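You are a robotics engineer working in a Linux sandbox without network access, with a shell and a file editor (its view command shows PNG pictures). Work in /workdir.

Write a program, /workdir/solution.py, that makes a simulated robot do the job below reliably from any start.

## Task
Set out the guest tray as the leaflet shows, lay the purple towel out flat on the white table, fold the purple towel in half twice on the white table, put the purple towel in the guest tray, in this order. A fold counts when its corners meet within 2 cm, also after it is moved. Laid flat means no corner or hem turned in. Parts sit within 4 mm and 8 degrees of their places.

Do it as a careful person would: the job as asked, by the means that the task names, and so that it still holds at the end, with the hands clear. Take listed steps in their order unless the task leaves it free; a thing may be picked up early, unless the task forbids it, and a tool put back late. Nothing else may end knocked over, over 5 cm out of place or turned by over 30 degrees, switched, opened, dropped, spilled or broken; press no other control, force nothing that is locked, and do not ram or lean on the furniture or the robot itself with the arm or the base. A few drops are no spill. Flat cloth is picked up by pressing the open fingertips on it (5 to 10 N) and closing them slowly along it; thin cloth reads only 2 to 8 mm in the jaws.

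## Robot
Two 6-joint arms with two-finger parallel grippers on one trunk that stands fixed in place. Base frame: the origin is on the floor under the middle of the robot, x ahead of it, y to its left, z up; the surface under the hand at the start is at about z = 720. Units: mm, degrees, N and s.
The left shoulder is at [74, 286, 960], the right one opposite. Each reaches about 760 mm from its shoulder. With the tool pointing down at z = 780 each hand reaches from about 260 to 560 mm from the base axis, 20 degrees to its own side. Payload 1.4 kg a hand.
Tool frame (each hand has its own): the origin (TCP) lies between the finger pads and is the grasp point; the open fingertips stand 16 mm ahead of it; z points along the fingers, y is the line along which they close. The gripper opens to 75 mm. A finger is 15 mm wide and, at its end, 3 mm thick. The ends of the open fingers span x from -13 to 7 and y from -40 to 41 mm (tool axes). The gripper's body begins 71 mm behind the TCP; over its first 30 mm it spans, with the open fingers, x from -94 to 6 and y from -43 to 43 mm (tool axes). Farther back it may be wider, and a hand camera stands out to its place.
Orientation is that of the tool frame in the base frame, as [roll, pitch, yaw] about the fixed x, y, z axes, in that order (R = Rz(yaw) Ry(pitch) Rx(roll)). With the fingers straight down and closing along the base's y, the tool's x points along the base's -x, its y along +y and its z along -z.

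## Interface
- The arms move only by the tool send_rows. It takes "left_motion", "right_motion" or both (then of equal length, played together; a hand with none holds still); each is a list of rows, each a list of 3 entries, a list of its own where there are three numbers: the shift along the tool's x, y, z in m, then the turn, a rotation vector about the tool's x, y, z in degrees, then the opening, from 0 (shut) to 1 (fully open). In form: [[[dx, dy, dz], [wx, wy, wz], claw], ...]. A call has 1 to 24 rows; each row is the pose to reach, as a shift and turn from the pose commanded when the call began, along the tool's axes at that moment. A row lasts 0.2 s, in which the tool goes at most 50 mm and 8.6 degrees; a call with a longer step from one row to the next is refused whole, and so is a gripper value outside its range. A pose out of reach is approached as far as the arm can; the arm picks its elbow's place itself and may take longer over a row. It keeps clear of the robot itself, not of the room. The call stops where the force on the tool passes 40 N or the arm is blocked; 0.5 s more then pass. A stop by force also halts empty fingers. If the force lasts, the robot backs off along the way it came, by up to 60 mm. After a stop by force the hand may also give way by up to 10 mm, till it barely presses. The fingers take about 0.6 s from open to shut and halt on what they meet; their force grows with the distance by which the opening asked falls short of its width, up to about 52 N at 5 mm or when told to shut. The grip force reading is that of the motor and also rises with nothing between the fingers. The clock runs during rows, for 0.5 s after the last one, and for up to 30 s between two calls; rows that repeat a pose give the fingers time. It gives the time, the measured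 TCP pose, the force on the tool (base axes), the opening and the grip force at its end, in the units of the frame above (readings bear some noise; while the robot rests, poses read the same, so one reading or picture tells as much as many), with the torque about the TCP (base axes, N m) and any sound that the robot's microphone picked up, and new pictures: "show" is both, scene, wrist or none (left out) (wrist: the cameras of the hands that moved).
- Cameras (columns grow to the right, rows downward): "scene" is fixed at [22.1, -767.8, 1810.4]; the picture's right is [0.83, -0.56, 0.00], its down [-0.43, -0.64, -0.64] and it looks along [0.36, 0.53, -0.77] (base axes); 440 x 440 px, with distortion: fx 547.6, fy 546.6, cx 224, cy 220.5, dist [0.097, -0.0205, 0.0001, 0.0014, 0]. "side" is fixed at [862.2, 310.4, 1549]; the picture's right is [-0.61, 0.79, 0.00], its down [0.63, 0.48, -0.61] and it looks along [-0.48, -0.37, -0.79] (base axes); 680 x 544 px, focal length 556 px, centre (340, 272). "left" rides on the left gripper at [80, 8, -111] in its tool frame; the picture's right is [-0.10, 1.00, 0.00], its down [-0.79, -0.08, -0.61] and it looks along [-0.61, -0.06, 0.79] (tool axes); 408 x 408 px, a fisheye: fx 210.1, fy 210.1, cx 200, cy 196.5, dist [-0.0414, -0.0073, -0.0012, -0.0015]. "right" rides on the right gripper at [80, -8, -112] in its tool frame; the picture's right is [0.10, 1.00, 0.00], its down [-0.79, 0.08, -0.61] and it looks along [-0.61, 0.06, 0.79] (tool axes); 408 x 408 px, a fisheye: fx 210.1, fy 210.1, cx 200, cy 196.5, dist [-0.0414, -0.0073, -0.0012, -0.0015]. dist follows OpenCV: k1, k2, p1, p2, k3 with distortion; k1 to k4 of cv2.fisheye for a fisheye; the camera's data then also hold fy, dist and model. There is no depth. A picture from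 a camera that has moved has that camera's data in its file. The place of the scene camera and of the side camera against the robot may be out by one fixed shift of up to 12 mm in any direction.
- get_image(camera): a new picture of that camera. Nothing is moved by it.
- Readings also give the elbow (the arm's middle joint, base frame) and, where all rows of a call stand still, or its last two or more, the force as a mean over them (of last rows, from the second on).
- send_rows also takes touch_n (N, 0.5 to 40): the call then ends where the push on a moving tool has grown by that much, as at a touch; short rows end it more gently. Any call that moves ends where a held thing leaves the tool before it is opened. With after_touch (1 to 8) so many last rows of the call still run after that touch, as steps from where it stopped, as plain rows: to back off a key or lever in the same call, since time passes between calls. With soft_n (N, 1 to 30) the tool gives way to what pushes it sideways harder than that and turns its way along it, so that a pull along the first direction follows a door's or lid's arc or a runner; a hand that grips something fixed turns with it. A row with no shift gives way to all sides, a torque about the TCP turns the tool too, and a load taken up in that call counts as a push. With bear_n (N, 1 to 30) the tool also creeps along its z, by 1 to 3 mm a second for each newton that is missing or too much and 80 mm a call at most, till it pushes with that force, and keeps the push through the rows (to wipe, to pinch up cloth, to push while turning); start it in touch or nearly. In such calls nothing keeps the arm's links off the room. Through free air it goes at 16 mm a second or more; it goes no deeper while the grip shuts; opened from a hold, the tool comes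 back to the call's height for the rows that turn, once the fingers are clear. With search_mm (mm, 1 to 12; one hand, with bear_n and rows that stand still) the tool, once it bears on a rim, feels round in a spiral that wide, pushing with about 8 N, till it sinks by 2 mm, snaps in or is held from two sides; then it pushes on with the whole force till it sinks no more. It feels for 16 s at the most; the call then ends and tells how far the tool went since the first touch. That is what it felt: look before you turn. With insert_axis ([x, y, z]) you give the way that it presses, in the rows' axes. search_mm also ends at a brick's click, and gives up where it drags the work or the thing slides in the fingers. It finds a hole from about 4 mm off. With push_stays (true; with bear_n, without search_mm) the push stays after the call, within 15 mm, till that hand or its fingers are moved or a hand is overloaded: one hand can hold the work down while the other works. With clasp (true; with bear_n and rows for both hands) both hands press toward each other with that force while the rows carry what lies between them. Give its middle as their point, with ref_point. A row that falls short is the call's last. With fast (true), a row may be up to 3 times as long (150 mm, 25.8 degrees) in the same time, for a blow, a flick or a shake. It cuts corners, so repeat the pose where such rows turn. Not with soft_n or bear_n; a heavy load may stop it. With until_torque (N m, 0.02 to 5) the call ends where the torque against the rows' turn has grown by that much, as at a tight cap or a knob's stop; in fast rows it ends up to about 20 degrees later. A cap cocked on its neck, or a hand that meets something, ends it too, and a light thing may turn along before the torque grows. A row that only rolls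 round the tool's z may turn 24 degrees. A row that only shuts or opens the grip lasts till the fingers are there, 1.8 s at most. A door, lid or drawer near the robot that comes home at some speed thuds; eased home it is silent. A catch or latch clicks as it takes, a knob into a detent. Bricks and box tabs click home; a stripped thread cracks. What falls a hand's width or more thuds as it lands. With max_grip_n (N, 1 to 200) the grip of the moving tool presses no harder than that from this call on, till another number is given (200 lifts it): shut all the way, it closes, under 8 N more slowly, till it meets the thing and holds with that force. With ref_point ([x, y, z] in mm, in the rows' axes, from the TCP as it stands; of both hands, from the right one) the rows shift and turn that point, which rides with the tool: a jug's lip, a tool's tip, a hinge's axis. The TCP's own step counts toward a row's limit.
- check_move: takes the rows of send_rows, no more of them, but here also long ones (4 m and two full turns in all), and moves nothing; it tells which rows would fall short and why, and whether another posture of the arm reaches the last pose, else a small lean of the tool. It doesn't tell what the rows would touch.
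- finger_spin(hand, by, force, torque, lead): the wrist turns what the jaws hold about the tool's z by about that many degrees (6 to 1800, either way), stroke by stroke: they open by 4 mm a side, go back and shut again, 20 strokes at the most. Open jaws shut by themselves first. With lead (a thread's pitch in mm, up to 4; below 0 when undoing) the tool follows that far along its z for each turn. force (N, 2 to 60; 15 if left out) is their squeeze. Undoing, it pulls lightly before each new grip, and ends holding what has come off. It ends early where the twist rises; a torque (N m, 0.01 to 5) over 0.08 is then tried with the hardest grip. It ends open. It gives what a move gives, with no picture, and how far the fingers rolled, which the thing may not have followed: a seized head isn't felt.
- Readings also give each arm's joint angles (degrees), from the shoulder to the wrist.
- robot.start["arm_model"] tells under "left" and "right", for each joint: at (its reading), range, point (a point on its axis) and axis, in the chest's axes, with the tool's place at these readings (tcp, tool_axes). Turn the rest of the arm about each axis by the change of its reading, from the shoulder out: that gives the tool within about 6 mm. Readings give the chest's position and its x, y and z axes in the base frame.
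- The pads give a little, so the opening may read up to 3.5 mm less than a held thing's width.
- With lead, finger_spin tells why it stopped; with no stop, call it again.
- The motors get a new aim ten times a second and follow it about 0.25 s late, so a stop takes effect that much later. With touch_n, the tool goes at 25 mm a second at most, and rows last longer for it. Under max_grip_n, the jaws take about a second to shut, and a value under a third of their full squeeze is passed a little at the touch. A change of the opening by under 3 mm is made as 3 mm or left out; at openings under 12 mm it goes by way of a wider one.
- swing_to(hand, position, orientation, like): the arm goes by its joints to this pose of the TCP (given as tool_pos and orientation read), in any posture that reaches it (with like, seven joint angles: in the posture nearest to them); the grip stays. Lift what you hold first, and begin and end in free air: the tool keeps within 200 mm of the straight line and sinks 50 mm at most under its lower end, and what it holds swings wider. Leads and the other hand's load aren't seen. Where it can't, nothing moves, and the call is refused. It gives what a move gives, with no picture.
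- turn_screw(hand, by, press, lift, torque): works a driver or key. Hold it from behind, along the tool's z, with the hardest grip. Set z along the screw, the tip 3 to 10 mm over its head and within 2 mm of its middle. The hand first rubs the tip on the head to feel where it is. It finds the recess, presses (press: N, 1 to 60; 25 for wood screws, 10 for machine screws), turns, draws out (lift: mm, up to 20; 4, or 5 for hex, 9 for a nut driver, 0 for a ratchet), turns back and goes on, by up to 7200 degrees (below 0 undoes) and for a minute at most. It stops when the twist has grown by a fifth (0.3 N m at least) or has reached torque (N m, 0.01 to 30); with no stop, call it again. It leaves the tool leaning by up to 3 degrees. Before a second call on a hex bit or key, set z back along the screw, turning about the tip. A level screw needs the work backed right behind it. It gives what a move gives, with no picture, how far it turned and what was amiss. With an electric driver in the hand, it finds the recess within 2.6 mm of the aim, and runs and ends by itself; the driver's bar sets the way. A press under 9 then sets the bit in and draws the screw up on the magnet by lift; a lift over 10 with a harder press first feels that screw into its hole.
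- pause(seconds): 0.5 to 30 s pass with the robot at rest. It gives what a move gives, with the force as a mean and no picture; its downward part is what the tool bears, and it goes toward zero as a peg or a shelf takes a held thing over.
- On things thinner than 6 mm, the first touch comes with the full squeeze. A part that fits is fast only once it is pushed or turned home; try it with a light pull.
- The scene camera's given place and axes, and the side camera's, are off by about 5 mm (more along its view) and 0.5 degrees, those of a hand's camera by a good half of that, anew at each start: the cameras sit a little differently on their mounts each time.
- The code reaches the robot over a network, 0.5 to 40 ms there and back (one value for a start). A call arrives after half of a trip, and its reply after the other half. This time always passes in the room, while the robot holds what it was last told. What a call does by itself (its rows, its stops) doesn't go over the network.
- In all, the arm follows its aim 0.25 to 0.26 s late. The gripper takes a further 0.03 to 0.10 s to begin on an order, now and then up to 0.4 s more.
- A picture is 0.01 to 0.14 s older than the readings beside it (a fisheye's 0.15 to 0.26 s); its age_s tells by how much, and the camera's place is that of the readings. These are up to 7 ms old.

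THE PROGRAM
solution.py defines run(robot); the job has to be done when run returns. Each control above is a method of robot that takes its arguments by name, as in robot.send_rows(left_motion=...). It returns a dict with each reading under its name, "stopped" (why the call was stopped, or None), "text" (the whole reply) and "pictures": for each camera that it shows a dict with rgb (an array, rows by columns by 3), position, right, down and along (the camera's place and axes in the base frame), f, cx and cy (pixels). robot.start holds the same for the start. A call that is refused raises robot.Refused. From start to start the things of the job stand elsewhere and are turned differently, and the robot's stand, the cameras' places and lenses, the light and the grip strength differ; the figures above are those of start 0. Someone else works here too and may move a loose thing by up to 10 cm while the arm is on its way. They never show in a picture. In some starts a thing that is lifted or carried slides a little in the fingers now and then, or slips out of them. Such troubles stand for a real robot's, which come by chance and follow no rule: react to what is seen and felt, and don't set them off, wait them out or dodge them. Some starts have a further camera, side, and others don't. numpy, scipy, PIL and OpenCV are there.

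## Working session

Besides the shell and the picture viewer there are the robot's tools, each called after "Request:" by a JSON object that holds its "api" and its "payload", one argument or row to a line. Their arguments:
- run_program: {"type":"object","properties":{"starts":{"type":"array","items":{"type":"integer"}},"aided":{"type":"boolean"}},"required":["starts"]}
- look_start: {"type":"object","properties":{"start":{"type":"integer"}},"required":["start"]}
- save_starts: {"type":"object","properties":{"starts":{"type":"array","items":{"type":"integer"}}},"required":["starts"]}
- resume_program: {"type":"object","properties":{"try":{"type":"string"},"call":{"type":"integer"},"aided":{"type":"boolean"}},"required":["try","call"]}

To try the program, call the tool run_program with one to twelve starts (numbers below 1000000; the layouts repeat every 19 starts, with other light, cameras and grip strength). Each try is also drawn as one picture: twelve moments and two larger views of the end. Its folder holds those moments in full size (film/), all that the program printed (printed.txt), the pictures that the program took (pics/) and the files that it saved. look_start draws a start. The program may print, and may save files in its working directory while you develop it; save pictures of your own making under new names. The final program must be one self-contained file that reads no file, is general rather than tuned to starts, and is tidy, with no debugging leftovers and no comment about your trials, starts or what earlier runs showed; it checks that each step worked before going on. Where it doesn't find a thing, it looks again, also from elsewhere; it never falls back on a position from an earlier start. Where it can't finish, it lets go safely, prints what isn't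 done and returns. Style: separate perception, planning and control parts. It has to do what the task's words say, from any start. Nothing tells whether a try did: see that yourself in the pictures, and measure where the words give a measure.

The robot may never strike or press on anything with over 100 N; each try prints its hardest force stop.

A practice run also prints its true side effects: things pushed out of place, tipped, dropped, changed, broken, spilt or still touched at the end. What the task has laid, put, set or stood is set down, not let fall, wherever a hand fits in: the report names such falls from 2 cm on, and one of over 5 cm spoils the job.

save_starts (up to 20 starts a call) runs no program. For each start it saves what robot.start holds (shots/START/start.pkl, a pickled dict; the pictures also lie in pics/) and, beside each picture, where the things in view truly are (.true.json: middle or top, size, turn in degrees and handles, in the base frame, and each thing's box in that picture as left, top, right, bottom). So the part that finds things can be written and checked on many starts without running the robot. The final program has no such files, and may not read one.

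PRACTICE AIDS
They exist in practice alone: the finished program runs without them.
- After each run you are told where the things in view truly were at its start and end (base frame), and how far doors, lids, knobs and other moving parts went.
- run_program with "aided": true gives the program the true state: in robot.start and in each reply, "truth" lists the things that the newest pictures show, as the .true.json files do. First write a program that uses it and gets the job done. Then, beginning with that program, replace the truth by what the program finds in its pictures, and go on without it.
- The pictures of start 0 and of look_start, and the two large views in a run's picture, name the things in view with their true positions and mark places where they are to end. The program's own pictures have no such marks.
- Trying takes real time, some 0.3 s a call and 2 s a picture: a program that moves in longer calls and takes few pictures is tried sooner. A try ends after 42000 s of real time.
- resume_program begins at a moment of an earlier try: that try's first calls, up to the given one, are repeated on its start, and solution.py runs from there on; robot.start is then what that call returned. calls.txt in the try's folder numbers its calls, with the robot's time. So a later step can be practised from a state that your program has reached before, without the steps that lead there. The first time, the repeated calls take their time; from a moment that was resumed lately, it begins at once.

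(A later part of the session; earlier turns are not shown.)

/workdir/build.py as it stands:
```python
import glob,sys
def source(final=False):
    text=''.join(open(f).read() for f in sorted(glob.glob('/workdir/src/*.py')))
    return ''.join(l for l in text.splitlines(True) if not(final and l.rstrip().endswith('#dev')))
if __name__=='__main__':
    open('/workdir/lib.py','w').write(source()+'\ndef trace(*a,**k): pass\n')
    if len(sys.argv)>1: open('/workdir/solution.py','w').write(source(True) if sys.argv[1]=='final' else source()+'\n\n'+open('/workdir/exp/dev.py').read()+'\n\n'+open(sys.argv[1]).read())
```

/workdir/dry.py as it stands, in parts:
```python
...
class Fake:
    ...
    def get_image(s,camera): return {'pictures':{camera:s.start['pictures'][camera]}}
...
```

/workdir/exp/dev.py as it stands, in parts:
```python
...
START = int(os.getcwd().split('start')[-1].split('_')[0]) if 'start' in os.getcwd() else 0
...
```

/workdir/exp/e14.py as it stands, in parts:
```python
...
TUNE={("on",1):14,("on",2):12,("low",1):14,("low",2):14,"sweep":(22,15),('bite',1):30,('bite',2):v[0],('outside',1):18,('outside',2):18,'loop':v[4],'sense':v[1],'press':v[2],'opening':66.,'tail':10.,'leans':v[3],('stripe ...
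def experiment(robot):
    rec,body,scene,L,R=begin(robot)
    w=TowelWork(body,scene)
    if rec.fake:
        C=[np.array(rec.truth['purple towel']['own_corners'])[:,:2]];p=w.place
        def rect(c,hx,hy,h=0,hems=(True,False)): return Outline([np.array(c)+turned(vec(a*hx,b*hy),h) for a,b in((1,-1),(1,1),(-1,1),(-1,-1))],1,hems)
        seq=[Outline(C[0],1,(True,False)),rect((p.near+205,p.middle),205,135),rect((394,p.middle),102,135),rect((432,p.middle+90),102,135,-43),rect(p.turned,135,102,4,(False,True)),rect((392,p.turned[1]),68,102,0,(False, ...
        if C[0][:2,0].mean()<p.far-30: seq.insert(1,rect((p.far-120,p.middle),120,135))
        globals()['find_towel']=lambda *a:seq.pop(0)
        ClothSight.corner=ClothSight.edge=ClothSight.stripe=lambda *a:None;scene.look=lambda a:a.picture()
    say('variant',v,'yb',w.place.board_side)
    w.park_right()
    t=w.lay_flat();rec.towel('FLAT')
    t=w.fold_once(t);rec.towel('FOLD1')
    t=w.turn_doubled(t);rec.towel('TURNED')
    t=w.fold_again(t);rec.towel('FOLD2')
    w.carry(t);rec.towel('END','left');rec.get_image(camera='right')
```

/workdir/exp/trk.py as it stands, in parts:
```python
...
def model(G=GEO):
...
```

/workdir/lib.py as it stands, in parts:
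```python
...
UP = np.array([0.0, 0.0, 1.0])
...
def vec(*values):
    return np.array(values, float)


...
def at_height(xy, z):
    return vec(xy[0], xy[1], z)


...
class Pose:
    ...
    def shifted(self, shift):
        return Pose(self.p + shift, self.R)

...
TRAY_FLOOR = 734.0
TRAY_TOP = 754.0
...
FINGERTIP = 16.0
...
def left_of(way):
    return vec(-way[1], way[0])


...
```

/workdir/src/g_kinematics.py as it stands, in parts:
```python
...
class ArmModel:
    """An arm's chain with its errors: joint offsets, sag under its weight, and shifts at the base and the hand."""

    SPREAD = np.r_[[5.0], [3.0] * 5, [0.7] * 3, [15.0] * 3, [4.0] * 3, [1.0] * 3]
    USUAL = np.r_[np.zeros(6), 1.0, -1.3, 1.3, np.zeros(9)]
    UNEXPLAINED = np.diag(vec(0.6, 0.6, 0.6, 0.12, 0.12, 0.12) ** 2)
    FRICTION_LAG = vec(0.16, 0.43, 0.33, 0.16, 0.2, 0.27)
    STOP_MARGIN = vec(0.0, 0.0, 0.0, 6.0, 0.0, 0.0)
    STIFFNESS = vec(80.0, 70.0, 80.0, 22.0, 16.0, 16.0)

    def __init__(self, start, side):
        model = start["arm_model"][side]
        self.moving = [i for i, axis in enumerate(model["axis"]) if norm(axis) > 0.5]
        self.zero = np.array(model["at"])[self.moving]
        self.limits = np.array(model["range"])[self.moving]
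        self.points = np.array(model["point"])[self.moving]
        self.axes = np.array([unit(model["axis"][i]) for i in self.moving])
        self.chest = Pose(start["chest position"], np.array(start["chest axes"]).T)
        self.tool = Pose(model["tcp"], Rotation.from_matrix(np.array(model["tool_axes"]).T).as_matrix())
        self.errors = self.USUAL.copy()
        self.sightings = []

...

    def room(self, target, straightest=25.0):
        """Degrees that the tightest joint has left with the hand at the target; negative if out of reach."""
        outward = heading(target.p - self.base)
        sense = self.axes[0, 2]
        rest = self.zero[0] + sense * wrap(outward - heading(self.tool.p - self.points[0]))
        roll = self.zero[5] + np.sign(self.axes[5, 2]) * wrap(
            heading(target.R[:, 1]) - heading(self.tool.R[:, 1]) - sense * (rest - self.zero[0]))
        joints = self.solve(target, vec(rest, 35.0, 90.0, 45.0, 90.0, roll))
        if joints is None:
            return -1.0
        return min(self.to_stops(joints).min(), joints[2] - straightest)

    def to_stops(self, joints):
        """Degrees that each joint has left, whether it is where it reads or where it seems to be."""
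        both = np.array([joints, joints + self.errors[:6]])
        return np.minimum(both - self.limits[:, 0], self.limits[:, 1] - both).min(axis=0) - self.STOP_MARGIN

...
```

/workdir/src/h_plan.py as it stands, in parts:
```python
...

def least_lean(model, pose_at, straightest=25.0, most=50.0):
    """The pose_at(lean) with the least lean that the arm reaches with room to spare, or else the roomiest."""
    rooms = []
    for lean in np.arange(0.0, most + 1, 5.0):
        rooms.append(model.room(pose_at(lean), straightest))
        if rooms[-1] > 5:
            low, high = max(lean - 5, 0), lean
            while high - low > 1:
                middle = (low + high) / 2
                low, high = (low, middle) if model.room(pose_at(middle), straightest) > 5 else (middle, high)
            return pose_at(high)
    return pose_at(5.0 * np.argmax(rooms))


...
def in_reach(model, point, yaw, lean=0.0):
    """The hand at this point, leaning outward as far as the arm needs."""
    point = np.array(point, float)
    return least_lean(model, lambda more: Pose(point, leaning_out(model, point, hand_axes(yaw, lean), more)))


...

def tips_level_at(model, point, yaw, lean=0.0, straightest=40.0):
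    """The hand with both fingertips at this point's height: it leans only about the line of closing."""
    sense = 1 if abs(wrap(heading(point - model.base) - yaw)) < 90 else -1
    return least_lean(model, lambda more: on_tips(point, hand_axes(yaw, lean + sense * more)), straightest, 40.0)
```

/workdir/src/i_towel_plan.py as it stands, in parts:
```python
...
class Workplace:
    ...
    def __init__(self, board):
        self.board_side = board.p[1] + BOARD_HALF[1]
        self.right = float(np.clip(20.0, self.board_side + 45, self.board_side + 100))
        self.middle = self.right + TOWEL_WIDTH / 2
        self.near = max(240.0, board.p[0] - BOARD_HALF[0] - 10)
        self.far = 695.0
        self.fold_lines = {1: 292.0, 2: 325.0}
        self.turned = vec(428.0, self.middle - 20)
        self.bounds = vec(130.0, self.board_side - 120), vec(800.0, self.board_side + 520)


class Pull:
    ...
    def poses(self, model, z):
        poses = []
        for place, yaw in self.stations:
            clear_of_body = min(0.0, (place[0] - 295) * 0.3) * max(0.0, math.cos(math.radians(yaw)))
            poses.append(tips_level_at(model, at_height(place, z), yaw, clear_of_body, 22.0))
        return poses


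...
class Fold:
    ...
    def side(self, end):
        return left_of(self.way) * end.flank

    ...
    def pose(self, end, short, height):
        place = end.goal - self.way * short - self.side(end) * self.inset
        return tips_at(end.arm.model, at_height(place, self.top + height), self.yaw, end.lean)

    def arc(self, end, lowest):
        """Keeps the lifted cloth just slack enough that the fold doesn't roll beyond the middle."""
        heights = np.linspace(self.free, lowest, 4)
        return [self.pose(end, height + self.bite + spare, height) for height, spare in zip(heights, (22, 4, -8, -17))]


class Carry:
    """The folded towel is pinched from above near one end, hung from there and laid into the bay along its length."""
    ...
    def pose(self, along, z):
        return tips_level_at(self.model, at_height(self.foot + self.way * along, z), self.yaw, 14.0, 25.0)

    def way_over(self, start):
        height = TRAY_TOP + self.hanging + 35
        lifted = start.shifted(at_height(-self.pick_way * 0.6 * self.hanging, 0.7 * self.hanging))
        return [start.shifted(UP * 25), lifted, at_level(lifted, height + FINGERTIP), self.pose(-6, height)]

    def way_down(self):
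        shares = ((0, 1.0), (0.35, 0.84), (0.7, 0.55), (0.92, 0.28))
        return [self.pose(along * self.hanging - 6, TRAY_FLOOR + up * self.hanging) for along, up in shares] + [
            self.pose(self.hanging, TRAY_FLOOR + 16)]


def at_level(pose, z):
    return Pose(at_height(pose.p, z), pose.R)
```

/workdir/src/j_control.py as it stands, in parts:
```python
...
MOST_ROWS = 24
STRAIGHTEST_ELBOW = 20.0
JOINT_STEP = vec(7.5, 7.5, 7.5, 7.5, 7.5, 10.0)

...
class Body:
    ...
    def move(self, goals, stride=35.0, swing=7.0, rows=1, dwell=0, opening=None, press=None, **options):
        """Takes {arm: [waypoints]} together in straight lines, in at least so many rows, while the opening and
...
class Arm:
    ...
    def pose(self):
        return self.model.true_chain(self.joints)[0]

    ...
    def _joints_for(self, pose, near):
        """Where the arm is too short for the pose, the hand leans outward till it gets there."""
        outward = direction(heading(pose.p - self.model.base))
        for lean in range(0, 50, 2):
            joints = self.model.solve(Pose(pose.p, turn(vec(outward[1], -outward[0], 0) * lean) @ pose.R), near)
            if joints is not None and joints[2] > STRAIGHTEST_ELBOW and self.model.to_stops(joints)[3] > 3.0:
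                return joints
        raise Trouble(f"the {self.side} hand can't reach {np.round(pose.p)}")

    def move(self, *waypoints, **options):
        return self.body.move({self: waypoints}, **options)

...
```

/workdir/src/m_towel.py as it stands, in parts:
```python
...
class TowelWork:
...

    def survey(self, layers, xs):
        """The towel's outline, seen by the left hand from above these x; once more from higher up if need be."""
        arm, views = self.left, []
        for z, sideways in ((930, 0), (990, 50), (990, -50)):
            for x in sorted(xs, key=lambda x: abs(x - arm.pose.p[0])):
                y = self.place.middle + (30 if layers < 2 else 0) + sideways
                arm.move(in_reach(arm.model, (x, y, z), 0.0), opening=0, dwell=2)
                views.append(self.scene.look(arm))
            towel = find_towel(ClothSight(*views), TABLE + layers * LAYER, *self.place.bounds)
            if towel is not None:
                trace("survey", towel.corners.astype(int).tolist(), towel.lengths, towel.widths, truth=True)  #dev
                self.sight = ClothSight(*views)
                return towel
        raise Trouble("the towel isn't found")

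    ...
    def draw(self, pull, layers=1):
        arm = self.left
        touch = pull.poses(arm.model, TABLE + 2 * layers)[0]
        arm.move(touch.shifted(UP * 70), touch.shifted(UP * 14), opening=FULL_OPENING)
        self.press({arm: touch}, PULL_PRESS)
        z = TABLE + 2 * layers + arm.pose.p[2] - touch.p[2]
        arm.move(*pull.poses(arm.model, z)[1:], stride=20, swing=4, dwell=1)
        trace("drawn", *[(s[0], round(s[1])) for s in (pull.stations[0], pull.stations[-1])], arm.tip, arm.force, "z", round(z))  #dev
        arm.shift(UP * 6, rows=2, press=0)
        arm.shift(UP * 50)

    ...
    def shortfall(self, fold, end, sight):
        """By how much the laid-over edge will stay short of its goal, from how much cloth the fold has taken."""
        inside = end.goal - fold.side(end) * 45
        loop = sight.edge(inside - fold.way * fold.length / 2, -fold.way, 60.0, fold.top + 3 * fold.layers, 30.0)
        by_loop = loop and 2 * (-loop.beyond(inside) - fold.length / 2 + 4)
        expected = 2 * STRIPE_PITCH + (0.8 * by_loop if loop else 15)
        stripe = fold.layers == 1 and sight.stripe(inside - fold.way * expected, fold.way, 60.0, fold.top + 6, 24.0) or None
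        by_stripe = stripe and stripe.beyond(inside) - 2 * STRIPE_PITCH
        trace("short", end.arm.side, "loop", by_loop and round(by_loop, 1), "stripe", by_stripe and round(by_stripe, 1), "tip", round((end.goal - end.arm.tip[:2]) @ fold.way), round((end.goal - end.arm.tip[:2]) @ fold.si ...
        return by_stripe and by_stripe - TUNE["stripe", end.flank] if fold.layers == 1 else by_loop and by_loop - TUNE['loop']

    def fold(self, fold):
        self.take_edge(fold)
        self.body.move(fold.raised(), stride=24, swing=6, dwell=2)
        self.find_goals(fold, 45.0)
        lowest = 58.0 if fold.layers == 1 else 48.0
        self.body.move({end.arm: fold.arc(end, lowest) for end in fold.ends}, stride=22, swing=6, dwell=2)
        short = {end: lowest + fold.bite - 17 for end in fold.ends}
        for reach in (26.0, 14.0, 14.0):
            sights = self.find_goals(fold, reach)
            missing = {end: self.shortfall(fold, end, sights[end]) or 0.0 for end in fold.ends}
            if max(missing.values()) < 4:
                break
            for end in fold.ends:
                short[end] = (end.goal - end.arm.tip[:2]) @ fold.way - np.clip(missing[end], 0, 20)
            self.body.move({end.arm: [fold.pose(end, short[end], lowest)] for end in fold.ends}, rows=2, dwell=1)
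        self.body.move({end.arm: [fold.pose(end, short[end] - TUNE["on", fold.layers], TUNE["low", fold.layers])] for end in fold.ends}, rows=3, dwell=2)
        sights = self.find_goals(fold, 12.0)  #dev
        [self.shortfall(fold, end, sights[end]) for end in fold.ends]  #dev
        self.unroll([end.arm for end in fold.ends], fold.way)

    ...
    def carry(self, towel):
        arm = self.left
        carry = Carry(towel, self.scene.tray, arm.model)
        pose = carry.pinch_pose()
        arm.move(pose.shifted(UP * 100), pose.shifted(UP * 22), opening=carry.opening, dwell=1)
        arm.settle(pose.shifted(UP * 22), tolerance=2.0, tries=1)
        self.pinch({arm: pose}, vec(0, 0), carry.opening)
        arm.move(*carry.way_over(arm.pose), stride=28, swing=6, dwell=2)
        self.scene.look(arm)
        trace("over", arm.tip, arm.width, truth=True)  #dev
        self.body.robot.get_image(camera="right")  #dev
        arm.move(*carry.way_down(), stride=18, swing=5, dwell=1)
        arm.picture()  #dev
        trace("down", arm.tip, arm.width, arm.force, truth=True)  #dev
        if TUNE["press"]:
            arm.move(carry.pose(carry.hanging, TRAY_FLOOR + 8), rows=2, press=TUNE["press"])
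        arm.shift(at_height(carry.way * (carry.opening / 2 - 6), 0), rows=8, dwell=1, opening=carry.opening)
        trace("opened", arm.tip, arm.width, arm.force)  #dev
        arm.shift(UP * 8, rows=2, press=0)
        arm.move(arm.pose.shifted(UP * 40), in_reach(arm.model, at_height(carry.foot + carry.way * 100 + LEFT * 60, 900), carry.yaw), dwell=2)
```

View /workdir/tmp/a.png

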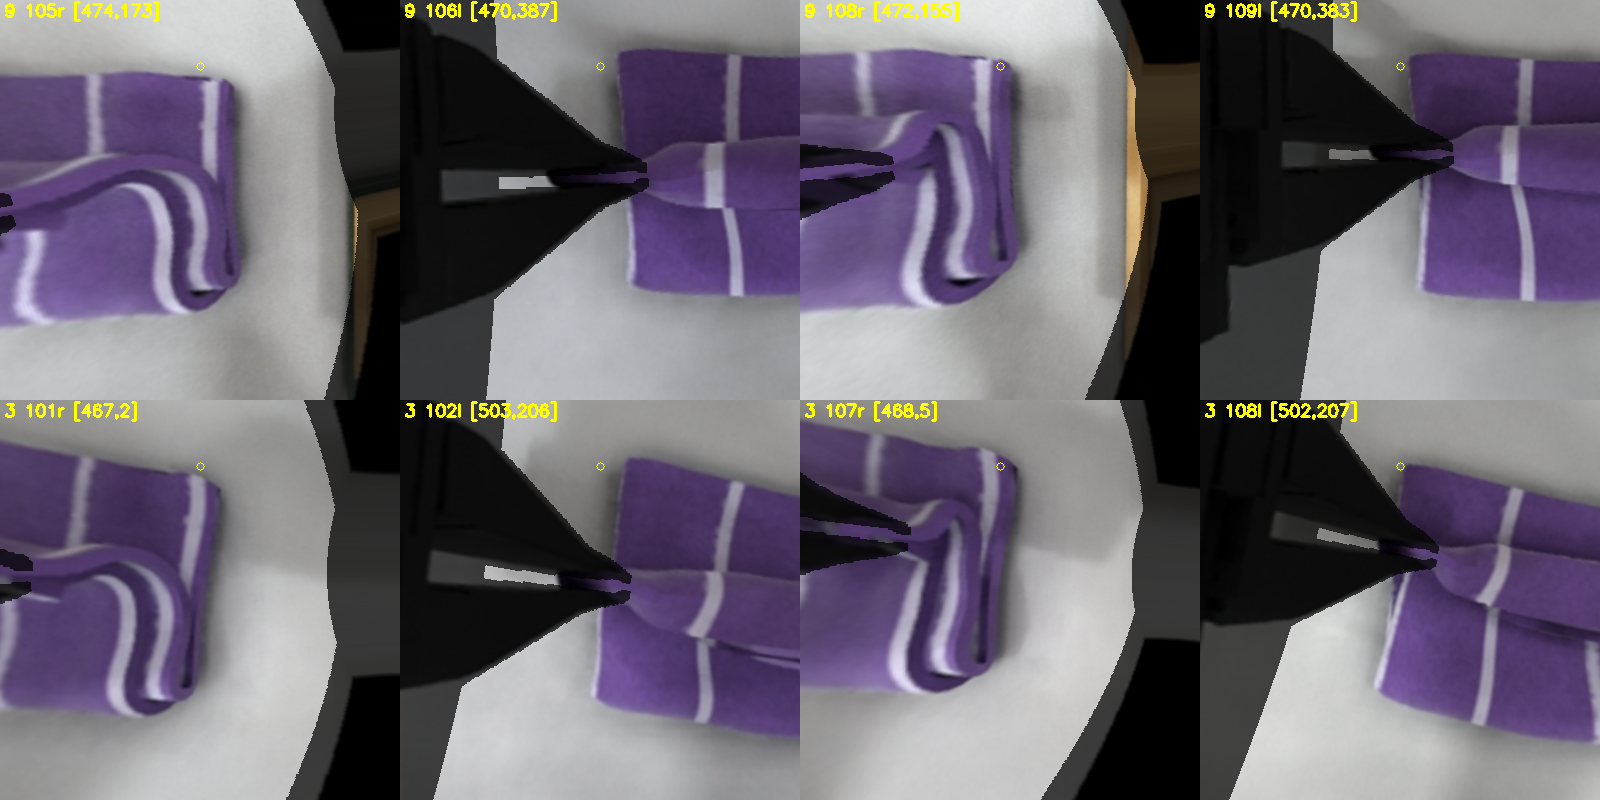

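```bash
cd /workdir; cat > ed.py <<'E'
def sub(f,a,b,c=1):
    f='/workdir/'+f;s=open(f).read();assert s.count(a)>=1,(f,a);open(f,'w').write(s.replace(a,b) if c==0 else s.replace(a,b,c))
def between(f,a,b,new):
    f='/workdir/'+f;s=open(f).read();i=s.index(a);j=s.index(b,i) if b else len(s);open(f,'w').write(s[:i]+new+s[j:])
E
python - <<'E'
from ed import *
f='src/g_kinematics.py'
sub(f,'def room(self, target, straightest=25.0):','def room(self, target):')
sub(f,'return min(self.to_stops(joints).min(), joints[2] - straightest)','return self.to_stops(joints).min()')
sub(f,'''        return np.minimum(both - self.limits[:, 0], self.limits[:, 1] - both).min(axis=0) - self.STOP_MARGIN''','''        return np.minimum(both - self.limits[:, 0], self.limits[:, 1] - both).min(axis=0)''')
sub(f,'''    STOP_MARGIN = vec(0.0, 0.0, 0.0, 6.0, 0.0, 0.0)
''','''    # The readings are unreliable near a straight elbow and near the stop of the wrist's pitch.
    KEEP_OFF = np.array([[0, 0], [0, 0], [39, 0], [0, -6], [0, 0], [0, 0]])
''')
sub(f,'np.array(model["range"])[self.moving]','np.array(model["range"])[self.moving] + self.KEEP_OFF')
f='src/h_plan.py'
sub(f,'pose_at, straightest=25.0, most=50.0','pose_at, most=50.0');sub(f,', straightest)',')',0);sub(f,', straightest=40.0','');sub(f,', straightest, 40.0',', 40.0')
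f='src/j_control.py'
sub(f,'STRAIGHTEST_ELBOW = 20.0\n','');sub(f,'joints[2] > STRAIGHTEST_ELBOW and self.model.to_stops(joints)[3] > 3.0','self.model.to_stops(joints)[2:4].min() > 1.0')
f='src/i_towel_plan.py'
sub(f,'clear_of_body, 22.0)','clear_of_body)');sub(f,'self.yaw, 14.0, 25.0)','self.yaw, 14.0)')
sub(f,'self.far = 695.0','self.far = 682.0');sub(f,'2: 325.0','2: 312.0')
sub(f,"place = end.goal - self.way * short - self.side(end) * self.inset","place = end.goal - self.way * short - self.side(end) * self.inset + left_of(self.way) * TUNE['drift', self.layers]")
sub(f,"return [self.pose(end, height + self.bite + spare, height)","return [self.pose(end, height + self.bite + spare + TUNE['back', self.layers, end.flank], height)")
between(f,'    def way_over(','def at_level','''    def way_over(self, start):
        height = TRAY_TOP + self.hanging + 60
        lifted = start.shifted(at_height(-self.pick_way * 0.6 * self.hanging, 0.7 * self.hanging))
        return [start.shifted(UP * 25), lifted, at_level(lifted, height + FINGERTIP), self.pose(0, height)]

    def way_down(self):
        shares = ((0.03, 1.0), (0.35, 0.86), (0.7, 0.58), (0.95, 0.3))
        return [self.pose(along * self.hanging, TRAY_FLOOR + up * (self.hanging + 32)) for along, up in shares] + [
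            self.pose(self.hanging + 8, TRAY_FLOOR + 16)]


''')
f='src/m_towel.py'
sub(f,'''    def survey(''','''    def park_right_far(self):
        self.right.move(in_reach(self.right.model, (200, -560, 950), -40.0))

    def survey(''')
sub(f,"short = {end: lowest + fold.bite - 17 for end in fold.ends}","short = {end: lowest + fold.bite - 17 + TUNE['back', fold.layers, end.flank] for end in fold.ends}")
sub(f,"if fold.layers == 1 else by_loop and by_loop - TUNE['loop']","if fold.layers == 1 else 0")
sub(f,"            if max(missing.values()) < 4:\n                break\n","            if max(missing.values()) < 4:\n                break\n")
sub(f,'''        arm = self.left
        carry = Carry(''','''        arm = self.left
        self.park_right_far()
        carry = Carry(''')
sub(f,'''        self.body.robot.get_image(camera="right")  #dev
''','''        self.body.robot.get_image(camera="side" if "side" in self.body.robot.start["pictures"] else "scene")  #dev
''')
sub(f,"carry.pose(carry.hanging, TRAY_FLOOR + 8)","carry.pose(carry.hanging + 8, TRAY_FLOOR + 8)")
s=open('exp/e14.py').read();i=s.index('def experiment')
open('exp/e15.py','w').write('''#        backR backL opening tail press
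TABLEV={2:(10,4,66,10,4),3:(10,4,52,10,0),7:(18,4,66,10,0),9:(18,4,52,10,4),16:(26,10,66,10,4),0:(26,10,52,10,0),5:(10,10,66,-8,0),15:(18,10,66,-8,4),1:(26,4,75,-12,0),12:(18,4,66,10,4),17:(10,4,75,10,0),18:(26,10,58,-8,4)}
v=TABLEV.get(START%19,(18,4,66,10,4))
TUNE={("on",1):14,("on",2):12,("low",1):14,("low",2):14,"sweep":(22,15),('bite',1):30,('bite',2):42,('outside',1):18,('outside',2):18,'sense':1,'press':v[4],'opening':v[2]*1.,'tail':v[3],'leans':(25,-20),('stripe',1):13,('stripe',-1):-4,
 ('drift',1):8,('drift',2):0,('back',1,1):0,('back',1,-1):0,('back',2,-1):v[0],('back',2,1):v[1]}
'''+s[i:].replace("rec.get_image(camera='right')","0"))
E
python build.py exp/e15.py; python dry.py 3 7 9 2>&1 | cut -c1-150 | grep  'LIMIT\|CRASH\|===\|over\|drawn\|opened'
```

```text
===== 3
   LIMIT 12 right [-53.  -2.  98.  80.  90. -53.] [ 182. -519. 1014.]
#18 t=38 w=0 drawn [470,138] -8 | [250,136] 0 | [257,132,683] [0,1,-1] z 679
   LIMIT 71 right [ 42.  69.  42.  61.  90. -48.] [467.  26. 780.]
#54 t=88 w=1 drawn [322,136] 0 | [380,277] -45 | [378,276,703] [0,1,-1] z 703
#66 t=106 w=2 drawn [485,177] -43 | [421,36] -90 | [421,36,681] [0,1,-1] z 680
   LIMIT 159 left [34. 33. 63. 80. 89. 23.] [370.  63. 971.]
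#108 t=166 w=3 over [252,-204,959] 4.0 TRUE [[630,-70,727],[698,193,723],[467,269,725],[429,14,723]] 0.54
#112 t=173 w=3 opened [427,-205,760] 52.0 [0,1,-1]
===== 7
#18 t=39 w=1 drawn [535,282] -25 | [660,291] 0 | [647,295,665] [0,0,0] z 673
#29 t=54 w=1 drawn [464,281] 0 | [250,281] 0 | [259,278,691] [0,0,0] z 689
   LIMIT 66 right [ 70.  62.  43.  67.  87. -21.] [243. 165. 832.]
   LIMIT 86 right [ 53.  72.  42.  37.  91. -37.] [445. 165. 768.]
   LIMIT 87 right [ 51.  60.  43.  40.  90. -39.] [471. 165. 889.]
#65 t=104 w=2 drawn [322,281] 0 | [380,422] -45 | [377,420,707] [0,0,0] z 711
#76 t=121 w=2 drawn [485,322] -43 | [421,181] -90 | [419,179,689] [0,0,0] z 685
#118 t=181 w=3 over [253,-5,943] 4.0 TRUE [[498,149,727],[612,396,723],[398,512,725],[316,268,723]] 0.54
#122 t=187 w=3 opened [417,-2,751] 66.0 [0,0,0]
===== 9
   LIMIT 6 left [26. 56. 43. 69. 93. 32.] [504.  62. 885.]
#18 t=39 w=0 drawn [489,392] -5 | [280,281] 0 | [286,281,688] [1,1,0] z 681
   LIMIT 50 right [ 66.  66.  42.  63.  86. -24.] [274. 165. 803.]
   LIMIT 69 right [ 53.  72.  42.  37.  91. -37.] [445. 165. 768.]
#54 t=88 w=2 drawn [322,281] 0 | [380,422] -45 | [377,420,707] [1,1,0] z 711
#65 t=105 w=2 drawn [485,322] -43 | [421,181] -90 | [419,179,690] [1,1,0] z 685
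#107 t=164 w=3 over [352,-4,957] 4.0 TRUE [[662,192,727],[714,458,723],[479,522,725],[456,265,723]] 0.54
#112 t=171 w=3 opened [513,2,730] 52.0 [1,1,0]
```

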